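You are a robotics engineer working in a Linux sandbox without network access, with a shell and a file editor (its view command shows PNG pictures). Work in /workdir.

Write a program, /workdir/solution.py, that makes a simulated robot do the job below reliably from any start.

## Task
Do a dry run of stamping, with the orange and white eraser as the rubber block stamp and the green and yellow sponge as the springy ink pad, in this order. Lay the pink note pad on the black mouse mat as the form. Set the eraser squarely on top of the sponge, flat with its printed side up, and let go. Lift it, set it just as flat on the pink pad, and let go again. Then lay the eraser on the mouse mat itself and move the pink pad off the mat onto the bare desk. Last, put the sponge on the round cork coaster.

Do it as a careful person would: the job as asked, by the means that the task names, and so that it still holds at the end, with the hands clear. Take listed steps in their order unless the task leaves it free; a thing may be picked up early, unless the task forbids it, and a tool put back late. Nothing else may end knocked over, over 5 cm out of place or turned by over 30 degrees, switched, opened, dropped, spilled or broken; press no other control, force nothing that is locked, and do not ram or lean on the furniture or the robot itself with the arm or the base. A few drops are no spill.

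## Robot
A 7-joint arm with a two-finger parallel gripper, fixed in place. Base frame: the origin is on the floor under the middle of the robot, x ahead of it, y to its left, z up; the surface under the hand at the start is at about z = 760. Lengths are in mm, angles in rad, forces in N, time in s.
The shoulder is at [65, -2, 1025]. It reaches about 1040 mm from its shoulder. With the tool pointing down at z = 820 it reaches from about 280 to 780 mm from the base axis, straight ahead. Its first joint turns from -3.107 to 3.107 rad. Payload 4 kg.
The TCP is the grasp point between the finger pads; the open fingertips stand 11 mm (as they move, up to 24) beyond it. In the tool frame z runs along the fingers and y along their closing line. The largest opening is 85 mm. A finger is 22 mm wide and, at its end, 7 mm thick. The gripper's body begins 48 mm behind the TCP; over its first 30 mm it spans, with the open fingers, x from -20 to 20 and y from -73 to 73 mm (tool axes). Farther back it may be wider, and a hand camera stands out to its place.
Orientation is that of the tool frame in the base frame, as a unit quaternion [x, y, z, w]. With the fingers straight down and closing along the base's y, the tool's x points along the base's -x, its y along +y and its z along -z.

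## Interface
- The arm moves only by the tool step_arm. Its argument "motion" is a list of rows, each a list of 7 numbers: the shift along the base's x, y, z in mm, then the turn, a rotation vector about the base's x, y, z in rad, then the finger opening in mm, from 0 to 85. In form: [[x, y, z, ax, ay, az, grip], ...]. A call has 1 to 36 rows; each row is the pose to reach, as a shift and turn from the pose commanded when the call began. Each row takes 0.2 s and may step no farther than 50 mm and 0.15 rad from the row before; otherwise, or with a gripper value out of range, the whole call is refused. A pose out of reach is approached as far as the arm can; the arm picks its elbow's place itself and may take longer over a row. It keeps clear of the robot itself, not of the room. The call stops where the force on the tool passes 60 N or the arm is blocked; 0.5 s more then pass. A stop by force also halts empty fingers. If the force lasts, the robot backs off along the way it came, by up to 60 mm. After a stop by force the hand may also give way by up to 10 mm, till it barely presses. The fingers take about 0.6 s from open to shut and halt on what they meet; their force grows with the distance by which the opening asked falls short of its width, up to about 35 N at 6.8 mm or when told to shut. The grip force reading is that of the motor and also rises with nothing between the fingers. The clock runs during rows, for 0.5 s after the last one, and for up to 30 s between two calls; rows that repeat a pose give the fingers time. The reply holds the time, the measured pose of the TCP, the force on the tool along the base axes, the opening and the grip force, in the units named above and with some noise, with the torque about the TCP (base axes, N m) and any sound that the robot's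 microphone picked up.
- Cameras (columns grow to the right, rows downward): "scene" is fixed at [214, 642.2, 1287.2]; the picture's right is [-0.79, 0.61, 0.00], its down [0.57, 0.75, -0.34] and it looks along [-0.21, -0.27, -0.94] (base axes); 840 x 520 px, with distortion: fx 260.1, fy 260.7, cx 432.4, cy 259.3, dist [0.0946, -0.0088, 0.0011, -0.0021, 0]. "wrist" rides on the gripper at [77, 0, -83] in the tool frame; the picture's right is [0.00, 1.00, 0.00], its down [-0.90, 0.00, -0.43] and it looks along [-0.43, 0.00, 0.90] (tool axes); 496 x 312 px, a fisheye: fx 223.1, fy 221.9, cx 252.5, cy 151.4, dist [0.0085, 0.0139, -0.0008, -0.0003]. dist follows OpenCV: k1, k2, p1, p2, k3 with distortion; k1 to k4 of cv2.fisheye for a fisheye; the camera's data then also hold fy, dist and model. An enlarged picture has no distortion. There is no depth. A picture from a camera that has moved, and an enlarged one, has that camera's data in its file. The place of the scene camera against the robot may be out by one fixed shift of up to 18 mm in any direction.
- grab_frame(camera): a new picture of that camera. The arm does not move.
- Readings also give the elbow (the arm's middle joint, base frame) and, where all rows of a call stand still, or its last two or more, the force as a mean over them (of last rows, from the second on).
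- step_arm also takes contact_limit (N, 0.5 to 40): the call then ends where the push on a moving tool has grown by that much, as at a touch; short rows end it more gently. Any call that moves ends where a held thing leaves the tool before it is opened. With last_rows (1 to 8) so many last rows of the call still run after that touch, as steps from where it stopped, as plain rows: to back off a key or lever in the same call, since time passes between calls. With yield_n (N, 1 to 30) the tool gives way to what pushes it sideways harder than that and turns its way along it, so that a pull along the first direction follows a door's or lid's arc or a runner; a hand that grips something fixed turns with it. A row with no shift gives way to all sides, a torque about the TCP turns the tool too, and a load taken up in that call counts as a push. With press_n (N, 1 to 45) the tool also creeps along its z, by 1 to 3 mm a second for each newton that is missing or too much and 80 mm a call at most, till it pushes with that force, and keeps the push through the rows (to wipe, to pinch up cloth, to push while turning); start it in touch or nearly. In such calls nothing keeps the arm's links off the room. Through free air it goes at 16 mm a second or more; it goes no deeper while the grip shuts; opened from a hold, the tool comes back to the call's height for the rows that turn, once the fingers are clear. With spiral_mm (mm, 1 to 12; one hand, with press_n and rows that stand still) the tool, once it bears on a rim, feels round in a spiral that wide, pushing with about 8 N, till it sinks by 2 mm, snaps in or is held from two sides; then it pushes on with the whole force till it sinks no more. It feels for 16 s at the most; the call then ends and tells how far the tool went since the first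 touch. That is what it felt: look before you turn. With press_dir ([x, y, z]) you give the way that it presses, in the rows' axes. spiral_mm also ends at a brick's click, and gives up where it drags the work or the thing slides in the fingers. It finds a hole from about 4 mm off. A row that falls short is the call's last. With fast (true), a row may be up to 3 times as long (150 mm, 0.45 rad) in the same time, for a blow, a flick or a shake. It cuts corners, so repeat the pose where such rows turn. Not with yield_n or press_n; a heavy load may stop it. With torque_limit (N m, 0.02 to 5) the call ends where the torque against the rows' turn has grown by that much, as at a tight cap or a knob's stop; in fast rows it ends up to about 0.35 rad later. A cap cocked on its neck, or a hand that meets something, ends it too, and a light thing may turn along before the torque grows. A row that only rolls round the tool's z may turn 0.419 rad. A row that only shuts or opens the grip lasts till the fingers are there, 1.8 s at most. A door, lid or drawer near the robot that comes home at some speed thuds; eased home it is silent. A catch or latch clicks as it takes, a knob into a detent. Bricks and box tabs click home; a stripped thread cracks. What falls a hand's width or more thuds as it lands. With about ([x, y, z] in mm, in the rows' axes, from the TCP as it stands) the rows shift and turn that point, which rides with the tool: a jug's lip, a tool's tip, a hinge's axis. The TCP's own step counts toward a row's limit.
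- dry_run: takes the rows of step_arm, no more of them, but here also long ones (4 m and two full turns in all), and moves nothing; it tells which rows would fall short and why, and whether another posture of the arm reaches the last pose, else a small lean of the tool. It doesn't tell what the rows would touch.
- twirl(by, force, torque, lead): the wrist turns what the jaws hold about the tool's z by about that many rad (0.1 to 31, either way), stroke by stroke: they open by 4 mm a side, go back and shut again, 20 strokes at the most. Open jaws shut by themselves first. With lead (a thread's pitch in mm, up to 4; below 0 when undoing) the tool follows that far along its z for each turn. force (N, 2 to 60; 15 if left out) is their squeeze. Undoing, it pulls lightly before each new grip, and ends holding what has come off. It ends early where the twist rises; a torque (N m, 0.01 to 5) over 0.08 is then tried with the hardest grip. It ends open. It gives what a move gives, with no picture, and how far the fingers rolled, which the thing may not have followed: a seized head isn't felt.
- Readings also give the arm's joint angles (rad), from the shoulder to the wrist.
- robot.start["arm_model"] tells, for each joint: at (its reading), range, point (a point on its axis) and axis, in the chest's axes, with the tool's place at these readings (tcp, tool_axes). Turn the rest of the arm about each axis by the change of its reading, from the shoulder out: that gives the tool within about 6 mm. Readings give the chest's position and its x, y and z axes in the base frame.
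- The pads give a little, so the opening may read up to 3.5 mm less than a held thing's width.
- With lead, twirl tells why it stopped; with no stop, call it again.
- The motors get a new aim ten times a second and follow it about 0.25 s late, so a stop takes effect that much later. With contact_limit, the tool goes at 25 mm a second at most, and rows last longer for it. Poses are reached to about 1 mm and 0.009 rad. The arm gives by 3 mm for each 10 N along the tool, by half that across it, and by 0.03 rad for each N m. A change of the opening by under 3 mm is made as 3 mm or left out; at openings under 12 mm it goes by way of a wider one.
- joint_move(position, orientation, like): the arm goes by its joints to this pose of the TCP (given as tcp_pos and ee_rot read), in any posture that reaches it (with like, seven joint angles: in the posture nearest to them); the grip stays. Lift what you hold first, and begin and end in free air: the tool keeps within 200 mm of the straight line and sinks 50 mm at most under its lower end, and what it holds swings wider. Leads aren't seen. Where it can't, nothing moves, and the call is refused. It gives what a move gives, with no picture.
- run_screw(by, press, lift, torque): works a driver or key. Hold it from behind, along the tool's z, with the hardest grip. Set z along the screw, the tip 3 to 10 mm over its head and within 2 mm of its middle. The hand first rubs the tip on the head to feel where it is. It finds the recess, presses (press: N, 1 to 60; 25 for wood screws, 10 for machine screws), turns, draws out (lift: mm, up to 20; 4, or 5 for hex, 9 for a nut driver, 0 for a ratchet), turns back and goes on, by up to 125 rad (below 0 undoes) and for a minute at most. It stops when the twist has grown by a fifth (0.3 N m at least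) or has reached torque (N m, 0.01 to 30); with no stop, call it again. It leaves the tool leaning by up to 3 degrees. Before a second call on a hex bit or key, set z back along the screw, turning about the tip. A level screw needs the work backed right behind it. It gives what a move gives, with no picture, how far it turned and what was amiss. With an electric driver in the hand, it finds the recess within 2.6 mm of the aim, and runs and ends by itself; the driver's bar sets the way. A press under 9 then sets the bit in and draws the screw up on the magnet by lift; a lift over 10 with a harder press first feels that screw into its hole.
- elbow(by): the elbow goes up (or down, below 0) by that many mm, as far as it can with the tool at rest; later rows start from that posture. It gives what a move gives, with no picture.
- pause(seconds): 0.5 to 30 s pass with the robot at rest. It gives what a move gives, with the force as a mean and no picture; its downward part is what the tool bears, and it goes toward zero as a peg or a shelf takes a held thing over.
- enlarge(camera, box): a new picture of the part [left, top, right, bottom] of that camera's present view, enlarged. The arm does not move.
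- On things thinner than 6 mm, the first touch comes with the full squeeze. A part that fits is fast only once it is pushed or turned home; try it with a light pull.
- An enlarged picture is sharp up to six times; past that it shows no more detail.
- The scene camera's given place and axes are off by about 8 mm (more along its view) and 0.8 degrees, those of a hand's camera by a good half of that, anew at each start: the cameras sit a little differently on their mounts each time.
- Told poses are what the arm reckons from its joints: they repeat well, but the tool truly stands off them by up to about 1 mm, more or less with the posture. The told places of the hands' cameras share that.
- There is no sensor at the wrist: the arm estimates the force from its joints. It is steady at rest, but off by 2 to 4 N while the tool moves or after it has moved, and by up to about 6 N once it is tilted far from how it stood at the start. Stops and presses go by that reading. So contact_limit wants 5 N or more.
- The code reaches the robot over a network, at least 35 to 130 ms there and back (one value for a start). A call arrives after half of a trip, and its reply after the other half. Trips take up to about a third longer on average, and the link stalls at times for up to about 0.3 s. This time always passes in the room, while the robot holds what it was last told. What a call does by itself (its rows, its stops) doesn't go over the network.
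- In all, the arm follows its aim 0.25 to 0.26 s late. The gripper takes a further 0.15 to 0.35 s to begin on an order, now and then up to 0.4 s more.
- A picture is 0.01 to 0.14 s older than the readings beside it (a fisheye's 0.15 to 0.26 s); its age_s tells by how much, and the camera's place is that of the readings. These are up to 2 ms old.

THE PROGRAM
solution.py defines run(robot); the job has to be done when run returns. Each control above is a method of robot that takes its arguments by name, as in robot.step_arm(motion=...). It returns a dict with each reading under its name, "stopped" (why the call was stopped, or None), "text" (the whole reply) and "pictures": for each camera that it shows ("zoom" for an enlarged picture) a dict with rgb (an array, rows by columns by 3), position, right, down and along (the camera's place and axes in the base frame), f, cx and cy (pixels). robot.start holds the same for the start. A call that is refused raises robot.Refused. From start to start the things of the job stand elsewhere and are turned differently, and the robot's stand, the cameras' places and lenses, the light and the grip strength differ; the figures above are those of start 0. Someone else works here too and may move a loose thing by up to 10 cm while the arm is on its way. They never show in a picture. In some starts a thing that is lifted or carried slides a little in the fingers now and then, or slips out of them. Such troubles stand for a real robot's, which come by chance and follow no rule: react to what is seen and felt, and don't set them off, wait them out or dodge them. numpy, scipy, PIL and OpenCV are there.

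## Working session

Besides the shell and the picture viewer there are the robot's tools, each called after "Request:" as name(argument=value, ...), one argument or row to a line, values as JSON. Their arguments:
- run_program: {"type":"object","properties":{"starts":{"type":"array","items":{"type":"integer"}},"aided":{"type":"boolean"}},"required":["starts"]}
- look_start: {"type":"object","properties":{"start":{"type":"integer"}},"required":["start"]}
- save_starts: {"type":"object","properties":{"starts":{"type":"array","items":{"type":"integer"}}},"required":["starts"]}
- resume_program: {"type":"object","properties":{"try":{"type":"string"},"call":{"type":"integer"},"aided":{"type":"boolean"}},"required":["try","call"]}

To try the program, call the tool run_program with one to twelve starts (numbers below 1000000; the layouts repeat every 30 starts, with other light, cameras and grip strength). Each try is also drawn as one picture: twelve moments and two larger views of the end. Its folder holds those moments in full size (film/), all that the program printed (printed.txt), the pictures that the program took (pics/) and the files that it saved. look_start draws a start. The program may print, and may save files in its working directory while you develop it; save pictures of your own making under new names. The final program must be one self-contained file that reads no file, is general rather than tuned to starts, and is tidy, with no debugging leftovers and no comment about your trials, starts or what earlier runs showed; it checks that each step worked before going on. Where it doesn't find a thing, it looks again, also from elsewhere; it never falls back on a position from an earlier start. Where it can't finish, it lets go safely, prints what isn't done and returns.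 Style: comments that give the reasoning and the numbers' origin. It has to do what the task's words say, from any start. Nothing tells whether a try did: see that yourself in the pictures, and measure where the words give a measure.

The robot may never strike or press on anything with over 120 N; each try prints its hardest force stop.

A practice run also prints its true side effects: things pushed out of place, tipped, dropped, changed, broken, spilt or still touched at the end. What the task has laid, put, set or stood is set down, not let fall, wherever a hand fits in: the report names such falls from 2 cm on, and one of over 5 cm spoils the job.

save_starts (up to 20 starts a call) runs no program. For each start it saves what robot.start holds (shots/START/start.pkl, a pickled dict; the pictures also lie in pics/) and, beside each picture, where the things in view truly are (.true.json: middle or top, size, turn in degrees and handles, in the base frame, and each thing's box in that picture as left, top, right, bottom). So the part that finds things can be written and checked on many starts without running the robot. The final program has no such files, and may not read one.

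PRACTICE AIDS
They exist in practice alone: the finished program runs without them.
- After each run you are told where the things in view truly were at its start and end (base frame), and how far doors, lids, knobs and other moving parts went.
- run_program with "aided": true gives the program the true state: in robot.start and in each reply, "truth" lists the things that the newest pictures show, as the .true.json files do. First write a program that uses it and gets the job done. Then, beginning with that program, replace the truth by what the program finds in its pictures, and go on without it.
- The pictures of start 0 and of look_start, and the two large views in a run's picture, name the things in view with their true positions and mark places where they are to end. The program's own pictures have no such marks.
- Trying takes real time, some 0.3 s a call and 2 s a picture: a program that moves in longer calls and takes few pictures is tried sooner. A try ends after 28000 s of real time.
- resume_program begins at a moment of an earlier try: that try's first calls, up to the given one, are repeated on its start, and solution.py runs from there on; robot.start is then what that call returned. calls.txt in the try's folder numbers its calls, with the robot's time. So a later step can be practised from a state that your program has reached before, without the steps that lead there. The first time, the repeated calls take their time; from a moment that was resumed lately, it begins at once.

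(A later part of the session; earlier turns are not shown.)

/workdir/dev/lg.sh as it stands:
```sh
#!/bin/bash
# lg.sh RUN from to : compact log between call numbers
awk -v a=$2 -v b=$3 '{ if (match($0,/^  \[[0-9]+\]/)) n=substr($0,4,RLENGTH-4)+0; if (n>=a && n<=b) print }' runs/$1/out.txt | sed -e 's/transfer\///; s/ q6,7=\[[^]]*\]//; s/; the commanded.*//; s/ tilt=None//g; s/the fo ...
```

Request:
run_program(
  starts=[45,48,49,51,53,54,55,56,57,58,59,60],
  aided=true,
)

```text
start 45: the program ran to its end; ended at 219 s after 129 calls; force stops 0; side effects: none; picture: runs/016_start45/film.png
truly, at the start (base frame, mm): sticky notes middle [350.0, 350.0, 765.0], turned -45.0 degrees; mouse mat middle [611.0, 268.0, 761.0], turned -46.0 degrees; eraser middle [199.0, 491.0, 766.0], turned -117.0 degrees; sponge middle [700.0, 276.0, 779.0]; plywood desk top [601.0, 460.0, 760.0], turned -45.0 degrees; coaster middle [95.0, 711.0, 763.0], turned -45.0 degrees; computer mouse middle [533.0, 294.0, 783.0], turned -45.0 degrees; right mouse button middle [565.0, 309.0, 789.0], slid to -0.0 (shut 0.0, open 1.0); scroll wheel middle [553.0, 319.0, 786.0], turned to -0.0 degrees (shut 0.0, open 360.0); left mouse button middle [542.0, 329.0, 789.0], slid to -0.0 (shut 0.0, open 1.0); number pad enter key middle [440.0, 366.0, 786.0], slid to -0.0 (shut 0.0, open 4.0); number pad dot key middle [420.0, 372.0, 785.0], slid to -0.0 (shut 0.0, open 4.0); number pad plus key middle [467.0, 393.0, 788.0], slid to -0.0 (shut 0.0, open 4.0); number pad three key middle [433.0, 386.0, 786.0], slid to -0.0 (shut 0.0, open 4.0); number pad six key middle [446.0, 399.0, 787.0], slid to -0.0 (shut 0.0, open 4.0); number pad minus key middle [487.0, 413.0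, 790.0], slid to -0.0 (shut 0.0, open 4.0)
truly, at the end (base frame, mm): sticky notes middle [353.0, 350.0, 765.0], turned -45.0 degrees; mouse mat middle [611.0, 268.0, 761.0], turned -46.0 degrees; eraser middle [637.0, 236.0, 769.0], turned 136.0 degrees; sponge middle [94.0, 714.0, 782.0]; plywood desk top [601.0, 460.0, 760.0], turned -45.0 degrees; coaster middle [95.0, 711.0, 763.0], turned -45.0 degrees; right mouse button middle [565.0, 309.0, 789.0], slid to -0.0 (shut 0.0, open 1.0); scroll wheel middle [553.0, 319.0, 786.0], turned to -0.0 degrees (shut 0.0, open 360.0); computer mouse middle [533.0, 294.0, 783.0], turned -45.0 degrees; left mouse button middle [542.0, 329.0, 789.0], slid to -0.0 (shut 0.0, open 1.0); forward thumb button middle [517.0, 323.0, 784.0], slid to -0.0 (shut 0.0, open 1.0); number pad plus key middle [467.0, 393.0, 788.0], slid to -0.0 (shut 0.0, open 4.0); number pad enter key middle [440.0, 366.0, 786.0], slid to -0.0 (shut 0.0, open 4.0); number pad minus key middle [487.0, 413.0, 790.0], slid to -0.0 (shut 0.0, open 4.0); lock key middle [504.0, 430.0, 791.0], slid to -0.0 (shut 0.0, open 4.0); computer glass door middle [834.0, 225.0, 996.0], turned to 0.0 degrees (shut 0.0, open 48.0)
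truly, parts that move: right mouse button slides from 0 (shut) to 1 (open) mm: -0 at the start, -0 to -0 on the way, -0 at the end; scroll wheel turns from 0 (shut) to 360 (open) degrees: -0 at the start, -0 to -0 on the way, -0 at the end; left mouse button slides from 0 (shut) to 1 (open) mm: -0 at the start, -0 to -0 on the way, -0 at the end; number pad enter key slides from 0 (shut) to 4 (open) mm: -0 at the start, -0 to -0 on the way, -0 at the end; number pad dot key slides from 0 (shut) to 4 (open) mm: -0 at the start, -0 to -0 on the way, -0 at the end; number pad plus key slides from 0 (shut) to 4 (open) mm: -0 at the start, -0 to -0 on the way, -0 at the end; number pad three key slides from 0 (shut) to 4 (open) mm: -0 at the start, -0 to -0 on the way, -0 at the end; number pad six key slides from 0 (shut) to 4 (open) mm: -0 at the start, -0 to -0 on the way, -0 at the end
Done.

start 48: the program ran to its end; ended at 225 s after 133 calls; force stops 0; side effects: none; picture: runs/016_start48/film.png
truly, at the start (base frame, mm): sticky notes middle [348.0, 398.0, 765.0], turned 46.0 degrees; mouse mat middle [646.0, 304.0, 761.0], turned -46.0 degrees; eraser middle [264.0, 511.0, 766.0], turned -11.0 degrees; sponge middle [735.0, 311.0, 779.0]; plywood desk top [636.0, 495.0, 760.0], turned -45.0 degrees; coaster middle [104.0, 744.0, 763.0], turned -38.0 degrees; space key middle [263.0, 596.0, 785.0], slid to -0.0 (shut 0.0, open 4.0); alt key middle [212.0, 646.0, 785.0], slid to -0.0 (shut 0.0, open 4.0); sys key middle [195.0, 663.0, 785.0], slid to -0.0 (shut 0.0, open 4.0); v key middle [261.0, 625.0, 786.0], slid to -0.0 (shut 0.0, open 4.0); c key middle [247.0, 638.0, 786.0], slid to -0.0 (shut 0.0, open 4.0); ctrl key middle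 [178.0, 679.0, 785.0], slid to -0.0 (shut 0.0, open 4.0); b key middle [275.0, 611.0, 786.0], slid to -0.0 (shut 0.0, open 4.0); second alt key middle [314.0, 546.0, 785.0], slid to -0.0 (shut 0.0, open 4.0); x key middle [234.0, 651.0, 786.0], slid to -0.0 (shut 0.0, open 4.0); n key middle [288.0, 598.0, 786.0], slid to -0.0 (shut 0.0, open 4.0)
truly, at the end (base frame, mm): sticky notes middle [391.0, 382.0, 765.0], turned 46.0 degrees; mouse mat middle [646.0, 304.0, 761.0], turned -46.0 degrees; eraser middle [667.0, 273.0, 769.0], turned -45.0 degrees; sponge middle [109.0, 743.0, 782.0]; plywood desk top [636.0, 495.0, 760.0], turned -45.0 degrees; coaster middle [104.0, 744.0, 763.0], turned -38.0 degrees; right mouse button middle [600.0, 345.0, 789.0], slid to -0.0 (shut 0.0, open 1.0); scroll wheel middle [589.0, 355.0, 786.0], turned to -0.0 degrees (shut 0.0, open 360.0); computer mouse middle [568.0, 329.0, 783.0], turned -45.0 degrees; left mouse button middle [577.0, 364.0, 789.0], slid to -0.0 (shut 0.0, open 1.0); forward thumb button middle [552.0, 359.0, 784.0], slid to -0.0 (shut 0.0, open 1.0); number pad enter key middle [475.0, 401.0, 786.0], slid to -0.0 (shut 0.0, open 4.0); number pad plus key middle [502.0, 428.0, 788.0], slid to -0.0 (shut 0.0, open 4.0); number pad minus key middle [522.0, 449.0, 790.0], slid to -0.0 (shut 0.0, open 4.0); lock key middle [539.0, 466.0, 791.0], slid to -0.0 (shut 0.0, open 4.0); monitor power button middle [741.0, 482.0, 945.0], slid to -0.0 (shut 0.0, open 2.0)
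truly, parts that move: space key slides from 0 (shut) to 4 (open) mm: -0 at the start, -0 to -0 on the way, -0 at the end; alt key slides from 0 (shut) to 4 (open) mm: -0 at the start, -0 to -0 on the way, -0 at the end; sys key slides from 0 (shut) to 4 (open) mm: -0 at the start, -0 to -0 on the way, -0 at the end; v key slides from 0 (shut) to 4 (open) mm: -0 at the start, -0 to -0 on the way, -0 at the end; c key slides from 0 (shut) to 4 (open) mm: -0 at the start, -0 to -0 on the way, -0 at the end; ctrl key slides from 0 (shut) to 4 (open) mm: -0 at the start, -0 to -0 on the way, -0 at the end; b key slides from 0 (shut) to 4 (open) mm: -0 at the start, -0 to -0 on the way, -0 at the end; second alt key slides from 0 (shut) to 4 (open) mm: -0 at the start, -0 to -0 on the way, -0 at the end
Mishap: the note pad is no longer where it was
Done.

start 49: the program ran to its end; ended at 244 s after 128 calls; force stops 0; side effects: none; picture: runs/016_start49/film.png
truly, at the start (base frame, mm): sticky notes middle [350.0, 350.0, 765.0], turned -45.0 degrees; mouse mat middle [611.0, 268.0, 761.0], turned -46.0 degrees; eraser middle [257.0, 460.0, 766.0], turned -58.0 degrees; sponge middle [700.0, 276.0, 779.0]; plywood desk top [601.0, 460.0, 760.0], turned -45.0 degrees; coaster middle [35.0, 691.0, 763.0], turned -134.0 degrees; intake fan middle [866.0, 4.0, 865.0], turned to -0.0 degrees (shut 0.0, open 360.0); computer mouse middle [533.0, 294.0, 783.0], turned -45.0 degrees; right mouse button middle [565.0, 309.0, 789.0], slid to -0.0 (shut 0.0, open 1.0); computer glass door middle [834.0, 225.0, 996.0], turned to 0.0 degrees (shut 0.0, open 48.0); scroll wheel middle [553.0, 319.0, 786.0], turned to -0.0 degrees (shut 0.0, open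 360.0); left mouse button middle [542.0, 329.0, 789.0], slid to -0.0 (shut 0.0, open 1.0); number pad enter key middle [440.0, 366.0, 786.0], slid to -0.0 (shut 0.0, open 4.0); dust filter tray middle [894.0, 160.0, 775.0], slid to 0.0 (shut 0.0, open 190.0); number pad dot key middle [420.0, 372.0, 785.0], slid to -0.0 (shut 0.0, open 4.0); number pad plus key middle [467.0, 393.0, 788.0], slid to -0.0 (shut 0.0, open 4.0)
truly, at the end (base frame, mm): sticky notes middle [351.0, 348.0, 765.0], turned -45.0 degrees; mouse mat middle [611.0, 268.0, 761.0], turned -46.0 degrees; eraser middle [622.0, 256.0, 769.0], turned -45.0 degrees; sponge middle [38.0, 692.0, 782.0]; plywood desk top [601.0, 460.0, 760.0], turned -45.0 degrees; coaster middle [34.0, 691.0, 763.0], turned -134.0 degrees; right mouse button middle [565.0, 309.0, 789.0], slid to -0.0 (shut 0.0, open 1.0); scroll wheel middle [554.0, 319.0, 786.0], turned to -0.0 degrees (shut 0.0, open 360.0); computer mouse middle [533.0, 294.0, 783.0], turned -45.0 degrees; left mouse button middle [542.0, 329.0, 789.0], slid to -0.0 (shut 0.0, open 1.0); number pad plus key middle [467.0, 393.0, 788.0], slid to -0.0 (shut 0.0, open 4.0); number pad enter key middle [440.0, 366.0, 786.0], slid to -0.0 (shut 0.0, open 4.0); number pad minus key middle [487.0, 413.0, 790.0], slid to -0.0 (shut 0.0, open 4.0); lock key middle [504.0, 430.0, 791.0], slid to -0.0 (shut 0.0, open 4.0); number pad six key middle [447.0, 399.0, 787.0], slid to -0.0 (shut 0.0, open 4.0); number pad three key middle [433.0, 386.0, 786.0], slid to -0.0 (shut 0.0, open 4.0)
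truly, parts that move: intake fan turns from 0 (shut) to 360 (open) degrees: -0 at the start, -0 to -0 on the way, -0 at the end; right mouse button slides from 0 (shut) to 1 (open) mm: -0 at the start, -0 to -0 on the way, -0 at the end; computer glass door turns from 0 (shut) to 48 (open) degrees: 0 at the start, 0 to 0 on the way, 0 at the end; scroll wheel turns from 0 (shut) to 360 (open) degrees: -0 at the start, -0 to -0 on the way, -0 at the end; left mouse button slides from 0 (shut) to 1 (open) mm: -0 at the start, -0 to -0 on the way, -0 at the end; number pad enter key slides from 0 (shut) to 4 (open) mm: -0 at the start, -0 to -0 on the way, -0 at the end; dust filter tray slides from 0 (shut) to 190 (open) mm: 0 at the start, 0 to 0 on the way, 0 at the end; number pad dot key slides from 0 (shut) to 4 (open) mm: -0 at the start, -0 to -0 on the way, -0 at the end
Done.

start 51: the program ran to its end; ended at 222 s after 127 calls; force stops 0; side effects: none; picture: runs/016_start51/film.png
truly, at the start (base frame, mm): sticky notes middle [279.0, 350.0, 765.0], turned -45.0 degrees; mouse mat middle [540.0, 268.0, 761.0], turned -46.0 degrees; eraser middle [191.0, 431.0, 766.0], turned -45.0 degrees; sponge middle [629.0, 276.0, 779.0]; plywood desk top [530.0, 460.0, 760.0], turned -45.0 degrees; coaster middle [4.0, 716.0, 763.0], turned 41.0 degrees; left key middle [278.0, 442.0, 785.0], slid to -0.0 (shut 0.0, open 4.0); second ctrl key middle [259.0, 460.0, 785.0], slid to -0.0 (shut 0.0, open 4.0); down key middle [291.0, 429.0, 785.0], slid to -0.0 (shut 0.0, open 4.0); menu key middle [242.0, 477.0, 785.0], slid to -0.0 (shut 0.0, open 4.0); right key middle [305.0, 415.0, 785.0], slid to -0.0 (shut 0.0, open 4.0); up key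 middle [305.0, 442.0, 786.0], slid to -0.0 (shut 0.0, open 4.0); second shift key middle [262.0, 484.0, 786.0], slid to -0.0 (shut 0.0, open 4.0); fn key middle [225.0, 494.0, 785.0], slid to -0.0 (shut 0.0, open 4.0); number pad zero key middle [329.0, 392.0, 785.0], slid to -0.0 (shut 0.0, open 4.0); enter key middle [279.0, 494.0, 787.0], slid to -0.0 (shut 0.0, open 4.0)
truly, at the end (base frame, mm): sticky notes middle [282.0, 351.0, 765.0], turned -44.0 degrees; mouse mat middle [540.0, 268.0, 761.0], turned -46.0 degrees; eraser middle [566.0, 235.0, 769.0], turned 135.0 degrees; sponge middle [9.0, 717.0, 782.0]; plywood desk top [530.0, 460.0, 760.0], turned -45.0 degrees; coaster middle [4.0, 716.0, 763.0], turned 41.0 degrees; right mouse button middle [494.0, 309.0, 789.0], slid to -0.0 (shut 0.0, open 1.0); scroll wheel middle [483.0, 319.0, 786.0], turned to -0.0 degrees (shut 0.0, open 360.0); computer mouse middle [462.0, 294.0, 783.0], turned -45.0 degrees; left mouse button middle [471.0, 329.0, 789.0], slid to -0.0 (shut 0.0, open 1.0); back thumb button middle [436.0, 311.0, 784.0], slid to -0.0 (shut 0.0, open 1.0); forward thumb button middle [446.0, 323.0, 784.0], slid to -0.0 (shut 0.0, open 1.0); number pad enter key middle [369.0, 366.0, 786.0], slid to -0.0 (shut 0.0, open 4.0); number pad plus key middle [396.0, 393.0, 788.0], slid to -0.0 (shut 0.0, open 4.0); number pad minus key middle [416.0, 413.0, 790.0], slid to -0.0 (shut 0.0, open 4.0); lock key middle [433.0, 430.0, 791.0], slid to -0.0 (shut 0.0, open 4.0)
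truly, parts that move: left key slides from 0 (shut) to 4 (open) mm: -0 at the start, -0 to -0 on the way, -0 at the end; second ctrl key slides from 0 (shut) to 4 (open) mm: -0 at the start, -0 to -0 on the way, -0 at the end; down key slides from 0 (shut) to 4 (open) mm: -0 at the start, -0 to -0 on the way, -0 at the end; menu key slides from 0 (shut) to 4 (open) mm: -0 at the start, -0 to -0 on the way, -0 at the end; right key slides from 0 (shut) to 4 (open) mm: -0 at the start, -0 to -0 on the way, -0 at the end; up key slides from 0 (shut) to 4 (open) mm: -0 at the start, -0 to -0 on the way, -0 at the end; second shift key slides from 0 (shut) to 4 (open) mm: -0 at the start, -0 to -0 on the way, -0 at the end; fn key slides from 0 (shut) to 4 (open) mm: -0 at the start, -0 to -0 on the way, -0 at the end
Done.

start 53: the program ran to its end; ended at 234 s after 137 calls; force stops 0; side effects: none; picture: runs/016_start53/film.png
truly, at the start (base frame, mm): sticky notes middle [314.0, 456.0, 765.0], turned -45.0 degrees; mouse mat middle [575.0, 374.0, 761.0], turned -46.0 degrees; eraser middle [211.0, 546.0, 766.0], turned -136.0 degrees; sponge middle [665.0, 382.0, 779.0]; plywood desk top [565.0, 566.0, 760.0], turned -45.0 degrees; coaster middle [77.0, 866.0, 763.0], turned -136.0 degrees; computer mouse middle [497.0, 400.0, 783.0], turned -45.0 degrees; right mouse button middle [529.0, 415.0, 789.0], slid to -0.0 (shut 0.0, open 1.0); scroll wheel middle [518.0, 425.0, 786.0], turned to -0.0 degrees (shut 0.0, open 360.0); left mouse button middle [507.0, 435.0, 789.0], slid to -0.0 (shut 0.0, open 1.0); number pad enter key middle [405.0, 472.0, 786.0], slid to -0.0 (shut 0.0, open 4.0); number pad dot key middle [384.0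, 478.0, 785.0], slid to -0.0 (shut 0.0, open 4.0); number pad three key middle [398.0, 492.0, 786.0], slid to -0.0 (shut 0.0, open 4.0); number pad zero key middle [364.0, 498.0, 785.0], slid to -0.0 (shut 0.0, open 4.0); number pad plus key middle [431.0, 499.0, 788.0], slid to -0.0 (shut 0.0, open 4.0); number pad two key middle [384.0, 505.0, 786.0], slid to -0.0 (shut 0.0, open 4.0)
truly, at the end (base frame, mm): sticky notes middle [318.0, 455.0, 765.0], turned -45.0 degrees; mouse mat middle [576.0, 374.0, 761.0], turned -46.0 degrees; eraser middle [601.0, 344.0, 769.0], turned 135.0 degrees; sponge middle [83.0, 870.0, 782.0]; plywood desk top [565.0, 566.0, 760.0], turned -45.0 degrees; coaster middle [76.0, 866.0, 763.0], turned -136.0 degrees; right mouse button middle [529.0, 415.0, 789.0], slid to -0.0 (shut 0.0, open 1.0); scroll wheel middle [518.0, 425.0, 786.0], turned to -0.0 degrees (shut 0.0, open 360.0); computer mouse middle [498.0, 400.0, 783.0], turned -45.0 degrees; left mouse button middle [507.0, 435.0, 789.0], slid to -0.0 (shut 0.0, open 1.0); forward thumb button middle [481.0, 429.0, 784.0], slid to -0.0 (shut 0.0, open 1.0); number pad plus key middle [431.0, 499.0, 788.0], slid to -0.0 (shut 0.0, open 4.0); number pad enter key middle [405.0, 472.0, 786.0], slid to -0.0 (shut 0.0, open 4.0); number pad minus key middle [451.0, 519.0, 790.0], slid to -0.0 (shut 0.0, open 4.0); computer glass door middle [799.0, 331.0, 996.0], turned to 0.0 degrees (shut 0.0, open 48.0); lock key middle [468.0, 537.0, 791.0], slid to -0.0 (shut 0.0, open 4.0)
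truly, parts that move: right mouse button slides from 0 (shut) to 1 (open) mm: -0 at the start, -0 to -0 on the way, -0 at the end; scroll wheel turns from 0 (shut) to 360 (open) degrees: -0 at the start, -0 to -0 on the way, -0 at the end; left mouse button slides from 0 (shut) to 1 (open) mm: -0 at the start, -0 to -0 on the way, -0 at the end; number pad enter key slides from 0 (shut) to 4 (open) mm: -0 at the start, -0 to -0 on the way, -0 at the end; number pad dot key slides from 0 (shut) to 4 (open) mm: -0 at the start, -0 to -0 on the way, -0 at the end; number pad three key slides from 0 (shut) to 4 (open) mm: -0 at the start, -0 to -0 on the way, -0 at the end; number pad zero key slides from 0 (shut) to 4 (open) mm: -0 at the start, -0 to -0 on the way, -0 at the end; number pad plus key slides from 0 (shut) to 4 (open) mm: -0 at the start, -0 to -0 on the way, -0 at the end
Mishap: the note pad is no longer where it was
Done.

start 54: the program ran to its end; ended at 234 s after 143 calls; force stops 0; side effects: none; picture: runs/016_start54/film.png
truly, at the start (base frame, mm): sticky notes middle [315.0, 315.0, 765.0], turned -45.0 degrees; mouse mat middle [575.0, 233.0, 761.0], turned -46.0 degrees; eraser middle [176.0, 422.0, 766.0], turned -156.0 degrees; sponge middle [665.0, 241.0, 779.0]; plywood desk top [566.0, 424.0, 760.0], turned -45.0 degrees; coaster middle [60.0, 675.0, 763.0], turned -45.0 degrees; down key middle [327.0, 394.0, 785.0], slid to -0.0 (shut 0.0, open 4.0); right key middle [340.0, 380.0, 785.0], slid to -0.0 (shut 0.0, open 4.0); left key middle [313.0, 407.0, 785.0], slid to -0.0 (shut 0.0, open 4.0); up key middle [340.0, 407.0, 786.0], slid to -0.0 (shut 0.0, open 4.0); second ctrl key middle [294.0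, 425.0, 785.0], slid to -0.0 (shut 0.0, open 4.0); number pad zero key middle [364.0, 357.0, 785.0], slid to -0.0 (shut 0.0, open 4.0); number pad one key middle [371.0, 377.0, 786.0], slid to -0.0 (shut 0.0, open 4.0); menu key middle [277.0, 442.0, 785.0], slid to -0.0 (shut 0.0, open 4.0); number pad two key middle [384.0, 364.0, 786.0], slid to -0.0 (shut 0.0, open 4.0); second shift key middle [297.0, 449.0, 786.0], slid to -0.0 (shut 0.0, open 4.0)
truly, at the end (base frame, mm): sticky notes middle [316.0, 314.0, 765.0], turned -45.0 degrees; mouse mat middle [576.0, 233.0, 761.0], turned -46.0 degrees; eraser middle [600.0, 196.0, 769.0], turned 135.0 degrees; sponge middle [57.0, 676.0, 782.0]; plywood desk top [566.0, 424.0, 760.0], turned -45.0 degrees; coaster middle [60.0, 676.0, 763.0], turned -45.0 degrees; right mouse button middle [529.0, 274.0, 789.0], slid to -0.0 (shut 0.0, open 1.0); scroll wheel middle [518.0, 284.0, 786.0], turned to -0.0 degrees (shut 0.0, open 360.0); computer mouse middle [498.0, 259.0, 783.0], turned -45.0 degrees; left mouse button middle [507.0, 294.0, 789.0], slid to -0.0 (shut 0.0, open 1.0); number pad enter key middle [405.0, 330.0, 786.0], slid to -0.0 (shut 0.0, open 4.0); number pad plus key middle [431.0, 358.0, 788.0], slid to -0.0 (shut 0.0, open 4.0); number pad minus key middle [451.0, 378.0, 790.0], slid to -0.0 (shut 0.0, open 4.0); lock key middle [468.0, 395.0, 791.0], slid to -0.0 (shut 0.0, open 4.0); monitor power button middle [671.0, 412.0, 945.0], slid to -0.0 (shut 0.0, open 2.0); computer glass door middle [799.0, 190.0, 996.0], turned to 0.0 degrees (shut 0.0, open 48.0)
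truly, parts that move: down key slides from 0 (shut) to 4 (open) mm: -0 at the start, -0 to -0 on the way, -0 at the end; right key slides from 0 (shut) to 4 (open) mm: -0 at the start, -0 to -0 on the way, -0 at the end; left key slides from 0 (shut) to 4 (open) mm: -0 at the start, -0 to -0 on the way, -0 at the end; up key slides from 0 (shut) to 4 (open) mm: -0 at the start, -0 to -0 on the way, -0 at the end; second ctrl key slides from 0 (shut) to 4 (open) mm: -0 at the start, -0 to -0 on the way, -0 at the end; number pad zero key slides from 0 (shut) to 4 (open) mm: -0 at the start, -0 to -0 on the way, -0 at the end; number pad one key slides from 0 (shut) to 4 (open) mm: -0 at the start, -0 to -0 on the way, -0 at the end; menu key slides from 0 (shut) to 4 (open) mm: -0 at the start, -0 to -0 on the way, -0 at the end
Mishap: stopped in row 8: the held thing left the tool; the commanded pose is now the measured one
Done.

start 55: the program ran to its end; ended at 224 s after 127 calls; force stops 0; side effects: none; picture: runs/016_start55/film.png
truly, at the start (base frame, mm): sticky notes middle [350.0, 421.0, 765.0], turned -45.0 degrees; mouse mat middle [611.0, 339.0, 761.0], turned -46.0 degrees; eraser middle [262.0, 484.0, 766.0], turned 10.0 degrees; sponge middle [700.0, 347.0, 779.0]; plywood desk top [601.0, 531.0, 760.0], turned -45.0 degrees; coaster middle [56.0, 769.0, 763.0], turned -48.0 degrees; second ctrl key middle [330.0, 531.0, 785.0], slid to -0.0 (shut 0.0, open 4.0); left key middle [348.0, 513.0, 785.0], slid to -0.0 (shut 0.0, open 4.0); menu key middle [313.0, 548.0, 785.0], slid to -0.0 (shut 0.0, open 4.0); down key middle [362.0, 500.0, 785.0], slid to -0.0 (shut 0.0, open 4.0); fn key middle [296.0, 565.0,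 785.0], slid to -0.0 (shut 0.0, open 4.0); right key middle [376.0, 486.0, 785.0], slid to -0.0 (shut 0.0, open 4.0); second alt key middle [279.0, 581.0, 785.0], slid to -0.0 (shut 0.0, open 4.0); second shift key middle [333.0, 555.0, 786.0], slid to -0.0 (shut 0.0, open 4.0); up key middle [375.0, 513.0, 786.0], slid to -0.0 (shut 0.0, open 4.0); number pad zero key middle [399.0, 463.0, 785.0], slid to -0.0 (shut 0.0, open 4.0)
truly, at the end (base frame, mm): sticky notes middle [354.0, 419.0, 765.0], turned -45.0 degrees; mouse mat middle [611.0, 339.0, 761.0], turned -46.0 degrees; eraser middle [635.0, 310.0, 769.0], turned -45.0 degrees; sponge middle [60.0, 771.0, 782.0]; plywood desk top [601.0, 531.0, 760.0], turned -45.0 degrees; coaster middle [55.0, 769.0, 763.0], turned -48.0 degrees; right mouse button middle [565.0, 380.0, 789.0], slid to -0.0 (shut 0.0, open 1.0); scroll wheel middle [553.0, 390.0, 786.0], turned to -0.0 degrees (shut 0.0, open 360.0); computer mouse middle [533.0, 365.0, 783.0], turned -45.0 degrees; left mouse button middle [542.0, 400.0, 789.0], slid to -0.0 (shut 0.0, open 1.0); back thumb button middle [506.0, 382.0, 784.0], slid to -0.0 (shut 0.0, open 1.0); forward thumb button middle [517.0, 394.0, 784.0], slid to -0.0 (shut 0.0, open 1.0); number pad plus key middle [467.0, 464.0, 788.0], slid to -0.0 (shut 0.0, open 4.0); number pad enter key middle [440.0, 436.0, 786.0], slid to -0.0 (shut 0.0, open 4.0); number pad minus key middle [487.0, 484.0, 790.0], slid to -0.0 (shut 0.0, open 4.0); lock key middle [504.0, 501.0, 791.0], slid to -0.0 (shut 0.0, open 4.0)
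truly, parts that move: second ctrl key slides from 0 (shut) to 4 (open) mm: -0 at the start, -0 to -0 on the way, -0 at the end; left key slides from 0 (shut) to 4 (open) mm: -0 at the start, -0 to -0 on the way, -0 at the end; menu key slides from 0 (shut) to 4 (open) mm: -0 at the start, -0 to -0 on the way, -0 at the end; down key slides from 0 (shut) to 4 (open) mm: -0 at the start, -0 to -0 on the way, -0 at the end; fn key slides from 0 (shut) to 4 (open) mm: -0 at the start, -0 to -0 on the way, -0 at the end; right key slides from 0 (shut) to 4 (open) mm: -0 at the start, -0 to -0 on the way, -0 at the end; second alt key slides from 0 (shut) to 4 (open) mm: -0 at the start, -0 to -0 on the way, -0 at the end; second shift key slides from 0 (shut) to 4 (open) mm: -0 at the start, -0 to -0 on the way, -0 at the end
Done.

start 56: the program ran to its end; ended at 224 s after 129 calls; force stops 0; side effects: none; picture: runs/016_start56/film.png
truly, at the start (base frame, mm): sticky notes middle [315.0, 315.0, 765.0], turned -45.0 degrees; mouse mat middle [576.0, 233.0, 761.0], turned -46.0 degrees; eraser middle [243.0, 373.0, 766.0], turned 147.0 degrees; sponge middle [665.0, 240.0, 779.0]; plywood desk top [566.0, 424.0, 760.0], turned -45.0 degrees; coaster middle [150.0, 789.0, 763.0], turned 137.0 degrees; computer mouse middle [498.0, 258.0, 783.0], turned -45.0 degrees; left mouse button middle [507.0, 294.0, 789.0], slid to -0.0 (shut 0.0, open 1.0); right mouse button middle [529.0, 274.0, 789.0], slid to -0.0 (shut 0.0, open 1.0); scroll wheel middle [518.0, 284.0, 786.0], turned to -0.0 degrees (shut 0.0, open 360.0); number pad enter key middle [405.0, 330.0, 786.0], slid to -0.0 (shut 0.0, open 4.0); number pad dot key middle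 [385.0, 337.0, 785.0], slid to -0.0 (shut 0.0, open 4.0); number pad three key middle [398.0, 350.0, 786.0], slid to -0.0 (shut 0.0, open 4.0); number pad plus key middle [432.0, 357.0, 788.0], slid to -0.0 (shut 0.0, open 4.0); number pad six key middle [411.0, 364.0, 787.0], slid to -0.0 (shut 0.0, open 4.0); number pad zero key middle [364.0, 357.0, 785.0], slid to -0.0 (shut 0.0, open 4.0)
truly, at the end (base frame, mm): sticky notes middle [248.0, 382.0, 765.0], turned -45.0 degrees; mouse mat middle [576.0, 233.0, 761.0], turned -46.0 degrees; eraser middle [601.0, 202.0, 769.0], turned -45.0 degrees; sponge middle [158.0, 786.0, 782.0]; plywood desk top [566.0, 424.0, 760.0], turned -45.0 degrees; coaster middle [150.0, 789.0, 763.0], turned 137.0 degrees; right mouse button middle [530.0, 274.0, 789.0], slid to -0.0 (shut 0.0, open 1.0); scroll wheel middle [518.0, 284.0, 786.0], turned to -0.0 degrees (shut 0.0, open 360.0); computer mouse middle [498.0, 258.0, 783.0], turned -45.0 degrees; left mouse button middle [507.0, 293.0, 789.0], slid to -0.0 (shut 0.0, open 1.0); forward thumb button middle [482.0, 288.0, 784.0], slid to -0.0 (shut 0.0, open 1.0); number pad plus key middle [432.0, 357.0, 788.0], slid to -0.0 (shut 0.0, open 4.0); number pad enter key middle [405.0, 330.0, 786.0], slid to -0.0 (shut 0.0, open 4.0); number pad minus key middle [452.0, 378.0, 790.0], slid to -0.0 (shut 0.0, open 4.0); lock key middle [468.0, 395.0, 791.0], slid to -0.0 (shut 0.0, open 4.0); number pad six key middle [411.0, 364.0, 787.0], slid to -0.0 (shut 0.0, open 4.0)
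truly, parts that move: left mouse button slides from 0 (shut) to 1 (open) mm: -0 at the start, -0 to -0 on the way, -0 at the end; right mouse button slides from 0 (shut) to 1 (open) mm: -0 at the start, -0 to -0 on the way, -0 at the end; scroll wheel turns from 0 (shut) to 360 (open) degrees: -0 at the start, -0 to -0 on the way, -0 at the end; number pad enter key slides from 0 (shut) to 4 (open) mm: -0 at the start, -0 to -0 on the way, -0 at the end; number pad dot key slides from 0 (shut) to 4 (open) mm: -0 at the start, -0 to -0 on the way, -0 at the end; number pad three key slides from 0 (shut) to 4 (open) mm: -0 at the start, -0 to -0 on the way, -0 at the end; number pad plus key slides from 0 (shut) to 4 (open) mm: -0 at the start, -0 to -0 on the way, -0 at the end; number pad six key slides from 0 (shut) to 4 (open) mm: -0 at the start, -0 to -0 on the way, -0 at the end
Done.

start 57: the program ran to its end; ended at 225 s after 129 calls; force stops 0; side effects: none; picture: runs/016_start57/film.png
truly, at the start (base frame, mm): sticky notes middle [350.0, 421.0, 765.0], turned -45.0 degrees; mouse mat middle [611.0, 339.0, 761.0], turned -46.0 degrees; eraser middle [287.0, 480.0, 766.0], turned 66.0 degrees; sponge middle [700.0, 347.0, 779.0]; plywood desk top [601.0, 531.0, 760.0], turned -45.0 degrees; coaster middle [144.0, 861.0, 763.0], turned 39.0 degrees; alt key middle [177.0, 681.0, 785.0], slid to -0.0 (shut 0.0, open 4.0); sys key middle [160.0, 698.0, 785.0], slid to -0.0 (shut 0.0, open 4.0); space key middle [228.0, 631.0, 785.0], slid to -0.0 (shut 0.0, open 4.0); ctrl key middle [143.0, 715.0, 785.0], slid to -0.0 (shut 0.0, open 4.0); x key middle [198.0, 687.0, 786.0], slid to -0.0 (shut 0.0, open 4.0); c key middle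 [212.0, 673.0, 786.0], slid to -0.0 (shut 0.0, open 4.0); z key middle [185.0, 700.0, 786.0], slid to -0.0 (shut 0.0, open 4.0); v key middle [226.0, 660.0, 786.0], slid to -0.0 (shut 0.0, open 4.0); shift key middle [163.0, 722.0, 786.0], slid to -0.0 (shut 0.0, open 4.0); b key middle [239.0, 647.0, 786.0], slid to -0.0 (shut 0.0, open 4.0)
truly, at the end (base frame, mm): sticky notes middle [252.0, 523.0, 765.0], turned -45.0 degrees; mouse mat middle [611.0, 339.0, 761.0], turned -46.0 degrees; eraser middle [636.0, 308.0, 769.0], turned 135.0 degrees; sponge middle [152.0, 863.0, 782.0]; plywood desk top [601.0, 531.0, 760.0], turned -45.0 degrees; coaster middle [144.0, 861.0, 763.0], turned 39.0 degrees; right mouse button middle [565.0, 380.0, 789.0], slid to -0.0 (shut 0.0, open 1.0); scroll wheel middle [553.0, 390.0, 786.0], turned to -0.0 degrees (shut 0.0, open 360.0); computer mouse middle [533.0, 365.0, 783.0], turned -45.0 degrees; left mouse button middle [542.0, 400.0, 789.0], slid to -0.0 (shut 0.0, open 1.0); back thumb button middle [506.0, 382.0, 784.0], slid to -0.0 (shut 0.0, open 1.0); forward thumb button middle [517.0, 394.0, 784.0], slid to -0.0 (shut 0.0, open 1.0); number pad plus key middle [467.0, 464.0, 788.0], slid to -0.0 (shut 0.0, open 4.0); number pad enter key middle [440.0, 436.0, 786.0], slid to -0.0 (shut 0.0, open 4.0); number pad minus key middle [487.0, 484.0, 790.0], slid to -0.0 (shut 0.0, open 4.0); lock key middle [504.0, 501.0, 791.0], slid to -0.0 (shut 0.0, open 4.0)
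truly, parts that move: alt key slides from 0 (shut) to 4 (open) mm: -0 at the start, -0 to -0 on the way, -0 at the end; sys key slides from 0 (shut) to 4 (open) mm: -0 at the start, -0 to -0 on the way, -0 at the end; space key slides from 0 (shut) to 4 (open) mm: -0 at the start, -0 to -0 on the way, -0 at the end; ctrl key slides from 0 (shut) to 4 (open) mm: -0 at the start, -0 to -0 on the way, -0 at the end; x key slides from 0 (shut) to 4 (open) mm: -0 at the start, -0 to -0 on the way, -0 at the end; c key slides from 0 (shut) to 4 (open) mm: -0 at the start, -0 to -0 on the way, -0 at the end; z key slides from 0 (shut) to 4 (open) mm: -0 at the start, -0 to -0 on the way, -0 at the end; v key slides from 0 (shut) to 4 (open) mm: -0 at the start, -0 to -0 on the way, -0 at the end
Done.

start 58: the program ran to its end; ended at 234 s after 131 calls; force stops 0; side effects: none; picture: runs/016_start58/film.png
truly, at the start (base frame, mm): sticky notes middle [315.0, 385.0, 765.0], turned -45.0 degrees; mouse mat middle [575.0, 304.0, 761.0], turned -46.0 degrees; eraser middle [99.0, 577.0, 766.0], turned 86.0 degrees; sponge middle [665.0, 311.0, 779.0]; plywood desk top [565.0, 495.0, 760.0], turned -45.0 degrees; coaster middle [16.0, 725.0, 763.0], turned 156.0 degrees; space key middle [192.0, 596.0, 785.0], slid to -0.0 (shut 0.0, open 4.0); second alt key middle [243.0, 546.0, 785.0], slid to -0.0 (shut 0.0, open 4.0); alt key middle [141.0, 646.0, 785.0], slid to -0.0 (shut 0.0, open 4.0); b key middle [204.0, 611.0, 786.0], slid to -0.0 (shut 0.0, open 4.0); n key middle [217.0, 598.0, 786.0], slid to -0.0 (shut 0.0, open 4.0); v key middle [190.0, 625.0, 786.0], slid to -0.0 (shut 0.0, open 4.0); m key middle [231.0, 585.0, 786.0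], slid to -0.0 (shut 0.0, open 4.0); fn key middle [260.0, 529.0, 785.0], slid to -0.0 (shut 0.0, open 4.0); sys key middle [124.0, 663.0, 785.0], slid to -0.0 (shut 0.0, open 4.0); c key middle [177.0, 638.0, 786.0], slid to -0.0 (shut 0.0, open 4.0)
truly, at the end (base frame, mm): sticky notes middle [320.0, 385.0, 765.0], turned -45.0 degrees; mouse mat middle [576.0, 304.0, 761.0], turned -46.0 degrees; eraser middle [600.0, 271.0, 769.0], turned 136.0 degrees; sponge middle [21.0, 725.0, 782.0]; plywood desk top [565.0, 495.0, 760.0], turned -45.0 degrees; coaster middle [16.0, 725.0, 763.0], turned 156.0 degrees; right mouse button middle [529.0, 345.0, 789.0], slid to -0.0 (shut 0.0, open 1.0); scroll wheel middle [518.0, 355.0, 786.0], turned to -0.0 degrees (shut 0.0, open 360.0); computer mouse middle [498.0, 329.0, 783.0], turned -45.0 degrees; left mouse button middle [507.0, 364.0, 789.0], slid to -0.0 (shut 0.0, open 1.0); back thumb button middle [471.0, 346.0, 784.0], slid to -0.0 (shut 0.0, open 1.0); forward thumb button middle [481.0, 359.0, 784.0], slid to -0.0 (shut 0.0, open 1.0); number pad enter key middle [405.0, 401.0, 786.0], slid to -0.0 (shut 0.0, open 4.0); number pad plus key middle [431.0, 428.0, 788.0], slid to -0.0 (shut 0.0, open 4.0); number pad minus key middle [451.0, 449.0, 790.0], slid to -0.0 (shut 0.0, open 4.0); lock key middle [468.0, 466.0, 791.0], slid to -0.0 (shut 0.0, open 4.0)
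truly, parts that move: space key slides from 0 (shut) to 4 (open) mm: -0 at the start, -0 to -0 on the way, -0 at the end; second alt key slides from 0 (shut) to 4 (open) mm: -0 at the start, -0 to -0 on the way, -0 at the end; alt key slides from 0 (shut) to 4 (open) mm: -0 at the start, -0 to -0 on the way, -0 at the end; b key slides from 0 (shut) to 4 (open) mm: -0 at the start, -0 to -0 on the way, -0 at the end; n key slides from 0 (shut) to 4 (open) mm: -0 at the start, -0 to -0 on the way, -0 at the end; v key slides from 0 (shut) to 4 (open) mm: -0 at the start, -0 to -0 on the way, -0 at the end; m key slides from 0 (shut) to 4 (open) mm: -0 at the start, -0 to -0 on the way, -0 at the end; fn key slides from 0 (shut) to 4 (open) mm: -0 at the start, -0 to -0 on the way, -0 at the end
Done.

start 59: the program ran to its end; ended at 229 s after 131 calls; force stops 0; side effects: none; picture: runs/016_start59/film.png
truly, at the start (base frame, mm): sticky notes middle [314.0, 456.0, 765.0], turned -45.0 degrees; mouse mat middle [575.0, 374.0, 761.0], turned -46.0 degrees; eraser middle [178.0, 563.0, 766.0], turned -39.0 degrees; sponge middle [665.0, 382.0, 779.0]; plywood desk top [565.0, 566.0, 760.0], turned -45.0 degrees; coaster middle [78.0, 873.0, 763.0], turned 44.0 degrees; computer mouse middle [497.0, 400.0, 783.0], turned -45.0 degrees; computer glass door middle [799.0, 331.0, 996.0], turned to 0.0 degrees (shut 0.0, open 48.0); right mouse button middle [529.0, 415.0, 789.0], slid to -0.0 (shut 0.0, open 1.0); intake fan middle [831.0, 110.0, 865.0], turned to -0.0 degrees (shut 0.0, open 360.0); left mouse button middle [507.0, 435.0, 789.0], slid to -0.0 (shut 0.0, open 1.0); number pad enter key middle [405.0, 472.0, 786.0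], slid to -0.0 (shut 0.0, open 4.0)
truly, at the end (base frame, mm): sticky notes middle [320.0, 456.0, 765.0], turned -45.0 degrees; mouse mat middle [576.0, 374.0, 761.0], turned -46.0 degrees; eraser middle [590.0, 354.0, 769.0], turned -45.0 degrees; sponge middle [85.0, 876.0, 782.0]; plywood desk top [565.0, 566.0, 760.0], turned -45.0 degrees; coaster middle [78.0, 873.0, 763.0], turned 44.0 degrees; right mouse button middle [529.0, 415.0, 789.0], slid to -0.0 (shut 0.0, open 1.0); scroll wheel middle [518.0, 425.0, 786.0], turned to -0.0 degrees (shut 0.0, open 360.0); computer mouse middle [498.0, 400.0, 783.0], turned -45.0 degrees; left mouse button middle [507.0, 435.0, 789.0], slid to -0.0 (shut 0.0, open 1.0); back thumb button middle [471.0, 417.0, 784.0], slid to -0.0 (shut 0.0, open 1.0); forward thumb button middle [481.0, 429.0, 784.0], slid to -0.0 (shut 0.0, open 1.0); number pad plus key middle [431.0, 499.0, 788.0], slid to -0.0 (shut 0.0, open 4.0); number pad enter key middle [405.0, 472.0, 786.0], slid to -0.0 (shut 0.0, open 4.0); number pad minus key middle [451.0, 519.0, 790.0], slid to -0.0 (shut 0.0, open 4.0); lock key middle [468.0, 537.0, 791.0], slid to -0.0 (shut 0.0, open 4.0)
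truly, parts that move: computer glass door turns from 0 (shut) to 48 (open) degrees: 0 at the start, 0 to 0 on the way, 0 at the end; right mouse button slides from 0 (shut) to 1 (open) mm: -0 at the start, -0 to -0 on the way, -0 at the end; intake fan turns from 0 (shut) to 360 (open) degrees: -0 at the start, -0 to -0 on the way, -0 at the end; left mouse button slides from 0 (shut) to 1 (open) mm: -0 at the start, -0 to -0 on the way, -0 at the end; number pad enter key slides from 0 (shut) to 4 (open) mm: -0 at the start, -0 to -0 on the way, -0 at the end; number pad dot key slides from 0 (shut) to 4 (open) mm: -0 at the start, -0 to -0 on the way, -0 at the end; number pad three key slides from 0 (shut) to 4 (open) mm: -0 at the start, -0 to -0 on the way, -0 at the end; number pad zero key slides from 0 (shut) to 4 (open) mm: -0 at the start, -0 to -0 on the way, -0 at the end
Done.

start 60: the program ran to its end; ended at 271 s after 157 calls; force stops 0; side effects: none; picture: runs/016_start60/film.png
truly, at the start (base frame, mm): sticky notes middle [315.0, 385.0, 765.0], turned -45.0 degrees; mouse mat middle [575.0, 304.0, 761.0], turned -46.0 degrees; eraser middle [244.0, 437.0, 766.0], turned -136.0 degrees; sponge middle [665.0, 311.0, 779.0]; plywood desk top [565.0, 495.0, 760.0], turned -45.0 degrees; coaster middle [127.0, 839.0, 763.0], turned 56.0 degrees; number pad enter key middle [405.0, 401.0, 786.0], slid to -0.0 (shut 0.0, open 4.0); number pad dot key middle [384.0, 408.0, 785.0], slid to -0.0 (shut 0.0, open 4.0); computer mouse middle [497.0, 329.0, 783.0], turned -45.0 degrees; number pad three key middle [398.0, 421.0, 786.0], slid to -0.0 (shut 0.0, open 4.0); left mouse button middle [507.0, 364.0, 789.0], slid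 to -0.0 (shut 0.0, open 1.0); number pad zero key middle [364.0, 428.0, 785.0], slid to -0.0 (shut 0.0, open 4.0); scroll wheel middle [518.0, 355.0, 786.0], turned to -0.0 degrees (shut 0.0, open 360.0); right mouse button middle [529.0, 345.0, 789.0], slid to -0.0 (shut 0.0, open 1.0); number pad plus key middle [431.0, 428.0, 788.0], slid to -0.0 (shut 0.0, open 4.0); number pad two key middle [384.0, 434.0, 786.0], slid to -0.0 (shut 0.0, open 4.0)
truly, at the end (base frame, mm): sticky notes middle [319.0, 385.0, 765.0], turned -135.0 degrees; mouse mat middle [576.0, 304.0, 761.0], turned -46.0 degrees; eraser middle [597.0, 276.0, 769.0], turned -46.0 degrees; sponge middle [134.0, 842.0, 782.0]; plywood desk top [565.0, 495.0, 760.0], turned -45.0 degrees; coaster middle [127.0, 839.0, 763.0], turned 56.0 degrees; right mouse button middle [530.0, 345.0, 789.0], slid to -0.0 (shut 0.0, open 1.0); scroll wheel middle [518.0, 355.0, 786.0], turned to -0.0 degrees (shut 0.0, open 360.0); computer mouse middle [498.0, 329.0, 783.0], turned -45.0 degrees; left mouse button middle [507.0, 364.0, 789.0], slid to -0.0 (shut 0.0, open 1.0); forward thumb button middle [482.0, 358.0, 784.0], slid to -0.0 (shut 0.0, open 1.0); number pad plus key middle [431.0, 428.0, 788.0], slid to -0.0 (shut 0.0, open 4.0); number pad enter key middle [405.0, 401.0, 786.0], slid to -0.0 (shut 0.0, open 4.0); number pad minus key middle [451.0, 449.0, 790.0], slid to -0.0 (shut 0.0, open 4.0); lock key middle [468.0, 466.0, 791.0], slid to -0.0 (shut 0.0, open 4.0); monitor power button middle [671.0, 482.0, 945.0], slid to -0.0 (shut 0.0, open 2.0)
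truly, parts that move: number pad enter key slides from 0 (shut) to 4 (open) mm: -0 at the start, -0 to -0 on the way, -0 at the end; number pad dot key slides from 0 (shut) to 4 (open) mm: -0 at the start, -0 to -0 on the way, -0 at the end; number pad three key slides from 0 (shut) to 4 (open) mm: -0 at the start, -0 to -0 on the way, -0 at the end; left mouse button slides from 0 (shut) to 1 (open) mm: -0 at the start, -0 to -0 on the way, -0 at the end; number pad zero key slides from 0 (shut) to 4 (open) mm: -0 at the start, -0 to -0 on the way, -0 at the end; scroll wheel turns from 0 (shut) to 360 (open) degrees: -0 at the start, -0 to -0 on the way, -0 at the end; right mouse button slides from 0 (shut) to 1 (open) mm: -0 at the start, -0 to -0 on the way, -0 at the end; number pad plus key slides from 0 (shut) to 4 (open) mm: -0 at the start, -0 to -0 on the way, -0 at the end
Mishap: stopped in row 3: the held thing left the tool; the commanded pose is now the measured one
Mishap: stopped in row 6: the held thing left the tool; the commanded pose is now the measured one
Done.
```

```bash
cd /workdir; cp dev/main.py dev/main_016.py; python3 dev/audit.py 'runs/016*' | sed 's/![a-z ]* moved 1.0 before [a-z0-9/]*;\? \?//g'; bash dev/lg.sh 016_start57 106 126 190
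```

```text
016_start45 on spo d=2.8 tilt=0; on sti d=3.0 tilt=0 | maxstretch 676 em22/0.00 en22/0.25 es22/0.25 nb76/0.00 nm76/0.00 sc66/0.61 T 219
016_start48 on spo d=5.8 tilt=0; on sti d=0.0 tilt=0 | maxstretch 673 em22/0.00 en62/0.25 es62/0.25 nb76/0.00 nm76/0.00 sc66/0.61 T 225
016_start49 on spo d=2.2 tilt=0; on sti d=2.2 tilt=0; | maxstretch 680 em22/0.00 en22/0.25 es22/0.25 nb76/0.00 nm76/0.00 sc66/0.61 T 244
016_start51 on spo d=2.2 tilt=0; on sti d=0.0 tilt=0 | maxstretch 640 em22/0.00 en22/0.00 es22/0.00 nb76/0.00 nm76/0.00 sc66/0.61 T 222
016_start53 on spo d=2.2 tilt=0; on sti d=0.0 tilt=0; | maxstretch 709 em22/0.00 en62/0.25 es62/0.25 nb76/0.00 nm76/0.00 sc66/0.90 T 234
016_start54 on spo d=3.6 tilt=0; on sti d=1.0 tilt=0; | maxstretch 656 em22/0.00 en22/0.00 es22/0.00 nb76/0.00 nm76/0.00 sc66/0.61 T 234
016_start55 on spo d=4.5 tilt=0; on sti d=1.4 tilt=0; | maxstretch 659 em22/0.00 en62/0.25 es62/0.25 nb76/0.00 nm76/0.00 sc66/0.61 T 224
016_start56 on spo d=1.0 tilt=0; on sti d=0.0 tilt=0 | maxstretch 663 em22/0.00 en22/0.00 es22/0.00 nb76/0.00 nm76/0.00 sc66/0.61 T 224
016_start57 on spo d=2.8 tilt=0; on sti d=1.0 tilt=0 | maxstretch 693 em22/0.00 en62/0.25 es62/0.25 nb76/0.00 nm76/0.00 sc66/0.90 T 225
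016_start58 on spo d=4.1 tilt=0; on sti d=1.4 tilt=0; | maxstretch 689 em22/0.00 en22/0.25 es22/0.00 nb76/0.00 nm76/0.00 sc66/0.61 T 234
016_start59 on spo d=2.0 tilt=0; on sti d=1.0 tilt=0; | maxstretch 715 em22/0.00 en62/0.25 es62/0.25 nb76/0.00 nm76/0.00 sc66/0.90 T 229
016_start60 on spo d=2.8 tilt=1; on sti d=1.4 tilt=0 | maxstretch 687 em22/0.00 en22/0.25 es22/0.00 nb76/0.00 nm76/0.00 nm76/0.25 sc66/0.61 T 271
 [106] t=180 pick rows=19 z=871.3 w=82.1 f=0.0 F=[1.5, 0.3, -1.2] 
 [107] t=186 pick rows=23 z=836.4 w=82.1 f=0.0 F=[1.8, -0.7, -2.4] 
 [108] PIC 32 pick
 sees (0.3s) sponge [299. 237. 3.] yaw=180 err=[0.6 1.2 0.4]
 [109] t=187 pick rows=2 z=836.2 w=82.1 f=0.0 F=[2.6, -0.4, -2.1] 
 [110] t=191 pick rows=17 z=790.3 w=82.1 f=0.1 F=[3.6, 1.2, -0.9] 
 [111] t=193 pick rows=1 z=793.3 w=45.7 f=6.9 F=[3.0, 1.6, 1.2] 
 [112] t=194 pick rows=3 z=804.8 w=45.4 f=5.1 F=[2.3, 0.9, -3.0] 
 [113] t=202 bring/carry rows=35 z=834.7 w=45.4 f=5.8 F=[3.0, -0.1, -2.6] 
 [114] PIC 33 bring
 sees (0.2s) 
 coaster True [-452. 212. 0.] yaw=0 err=[ 7.3 -0. 0.4] tilt=0
 plan (0.3s) sponge->coaster width=66.0 lean=0.90 toolyaw=90 place=[-452. 212. 6.] yaw=-90 stretch=693
 [115] t=205 bring/carry rows=10 z=807.5 w=45.4 f=5.2 F=[1.6, 0.8, -2.6] 
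 [116] PIC 34 bring
 sees (0.2s) 
 plan (0.2s) sponge->coaster width=66.0 lean=0.90 toolyaw=90 place=[-452. 212. 6.] yaw=-90 stretch=693
 [117] t=207 bring/carry rows=2 z=806.5 w=45.4 f=5.5 F=[1.7, 1.3, -1.9] 
 [118] t=209 set_down rows=8 z=796.3 w=45.7 f=6.5 F=[1.3, 1.1, 1.7] 
 [119] t=210 set_down rows=1 z=793.1 w=82.4 f=0.0 F=[0.5, 0.2, -1.9] 
 [120] t=212 set_down rows=5 z=848.6 w=82.4 f=0.1 F=[1.8, 0.3, -0.6] 
 [121] PIC 35 transfer
 sees (0.5s) sponge [-452. 212. 6.] yaw=-90 err=[-0.7 -2. 0.4]
 coaster True [-452. 212. 0.] yaw=0 err=[ 7.3 -0. 0.4] tilt=0
 [122] t=214 holds_good/look_over rows=2 z=855.9 w=82.4 f=0.0 F=[1.1, 0.3, -0.9] 
 [123] t=216 holds_good/look_over rows=8 z=888.2 w=82.4 f=0.1 F=[0.7, 1.1, 0.7] 
 [124] PIC 36 holds_good/look_over
 sees (0.3s) sponge [-452. 212. 6.] yaw=-90 err=[-0.7 -2. 0.4]
 coaster True [-452. 212. 0.] yaw=0 err=[ 7.3 -0. 0.4] tilt=0
 [125] ELBOW dt=2.4 [ 1.3 1.2 -0.8 0.7 0.9 1.1 -0.3] -> [ 1.4 1.1 -0.4 0.7 0.4 1. -0.1] 
 [126] t=221 holds_good/look_over rows=10 z=882.2 w=82.4 f=0.0 F=[0.7, 0.2, 0.4] 
```

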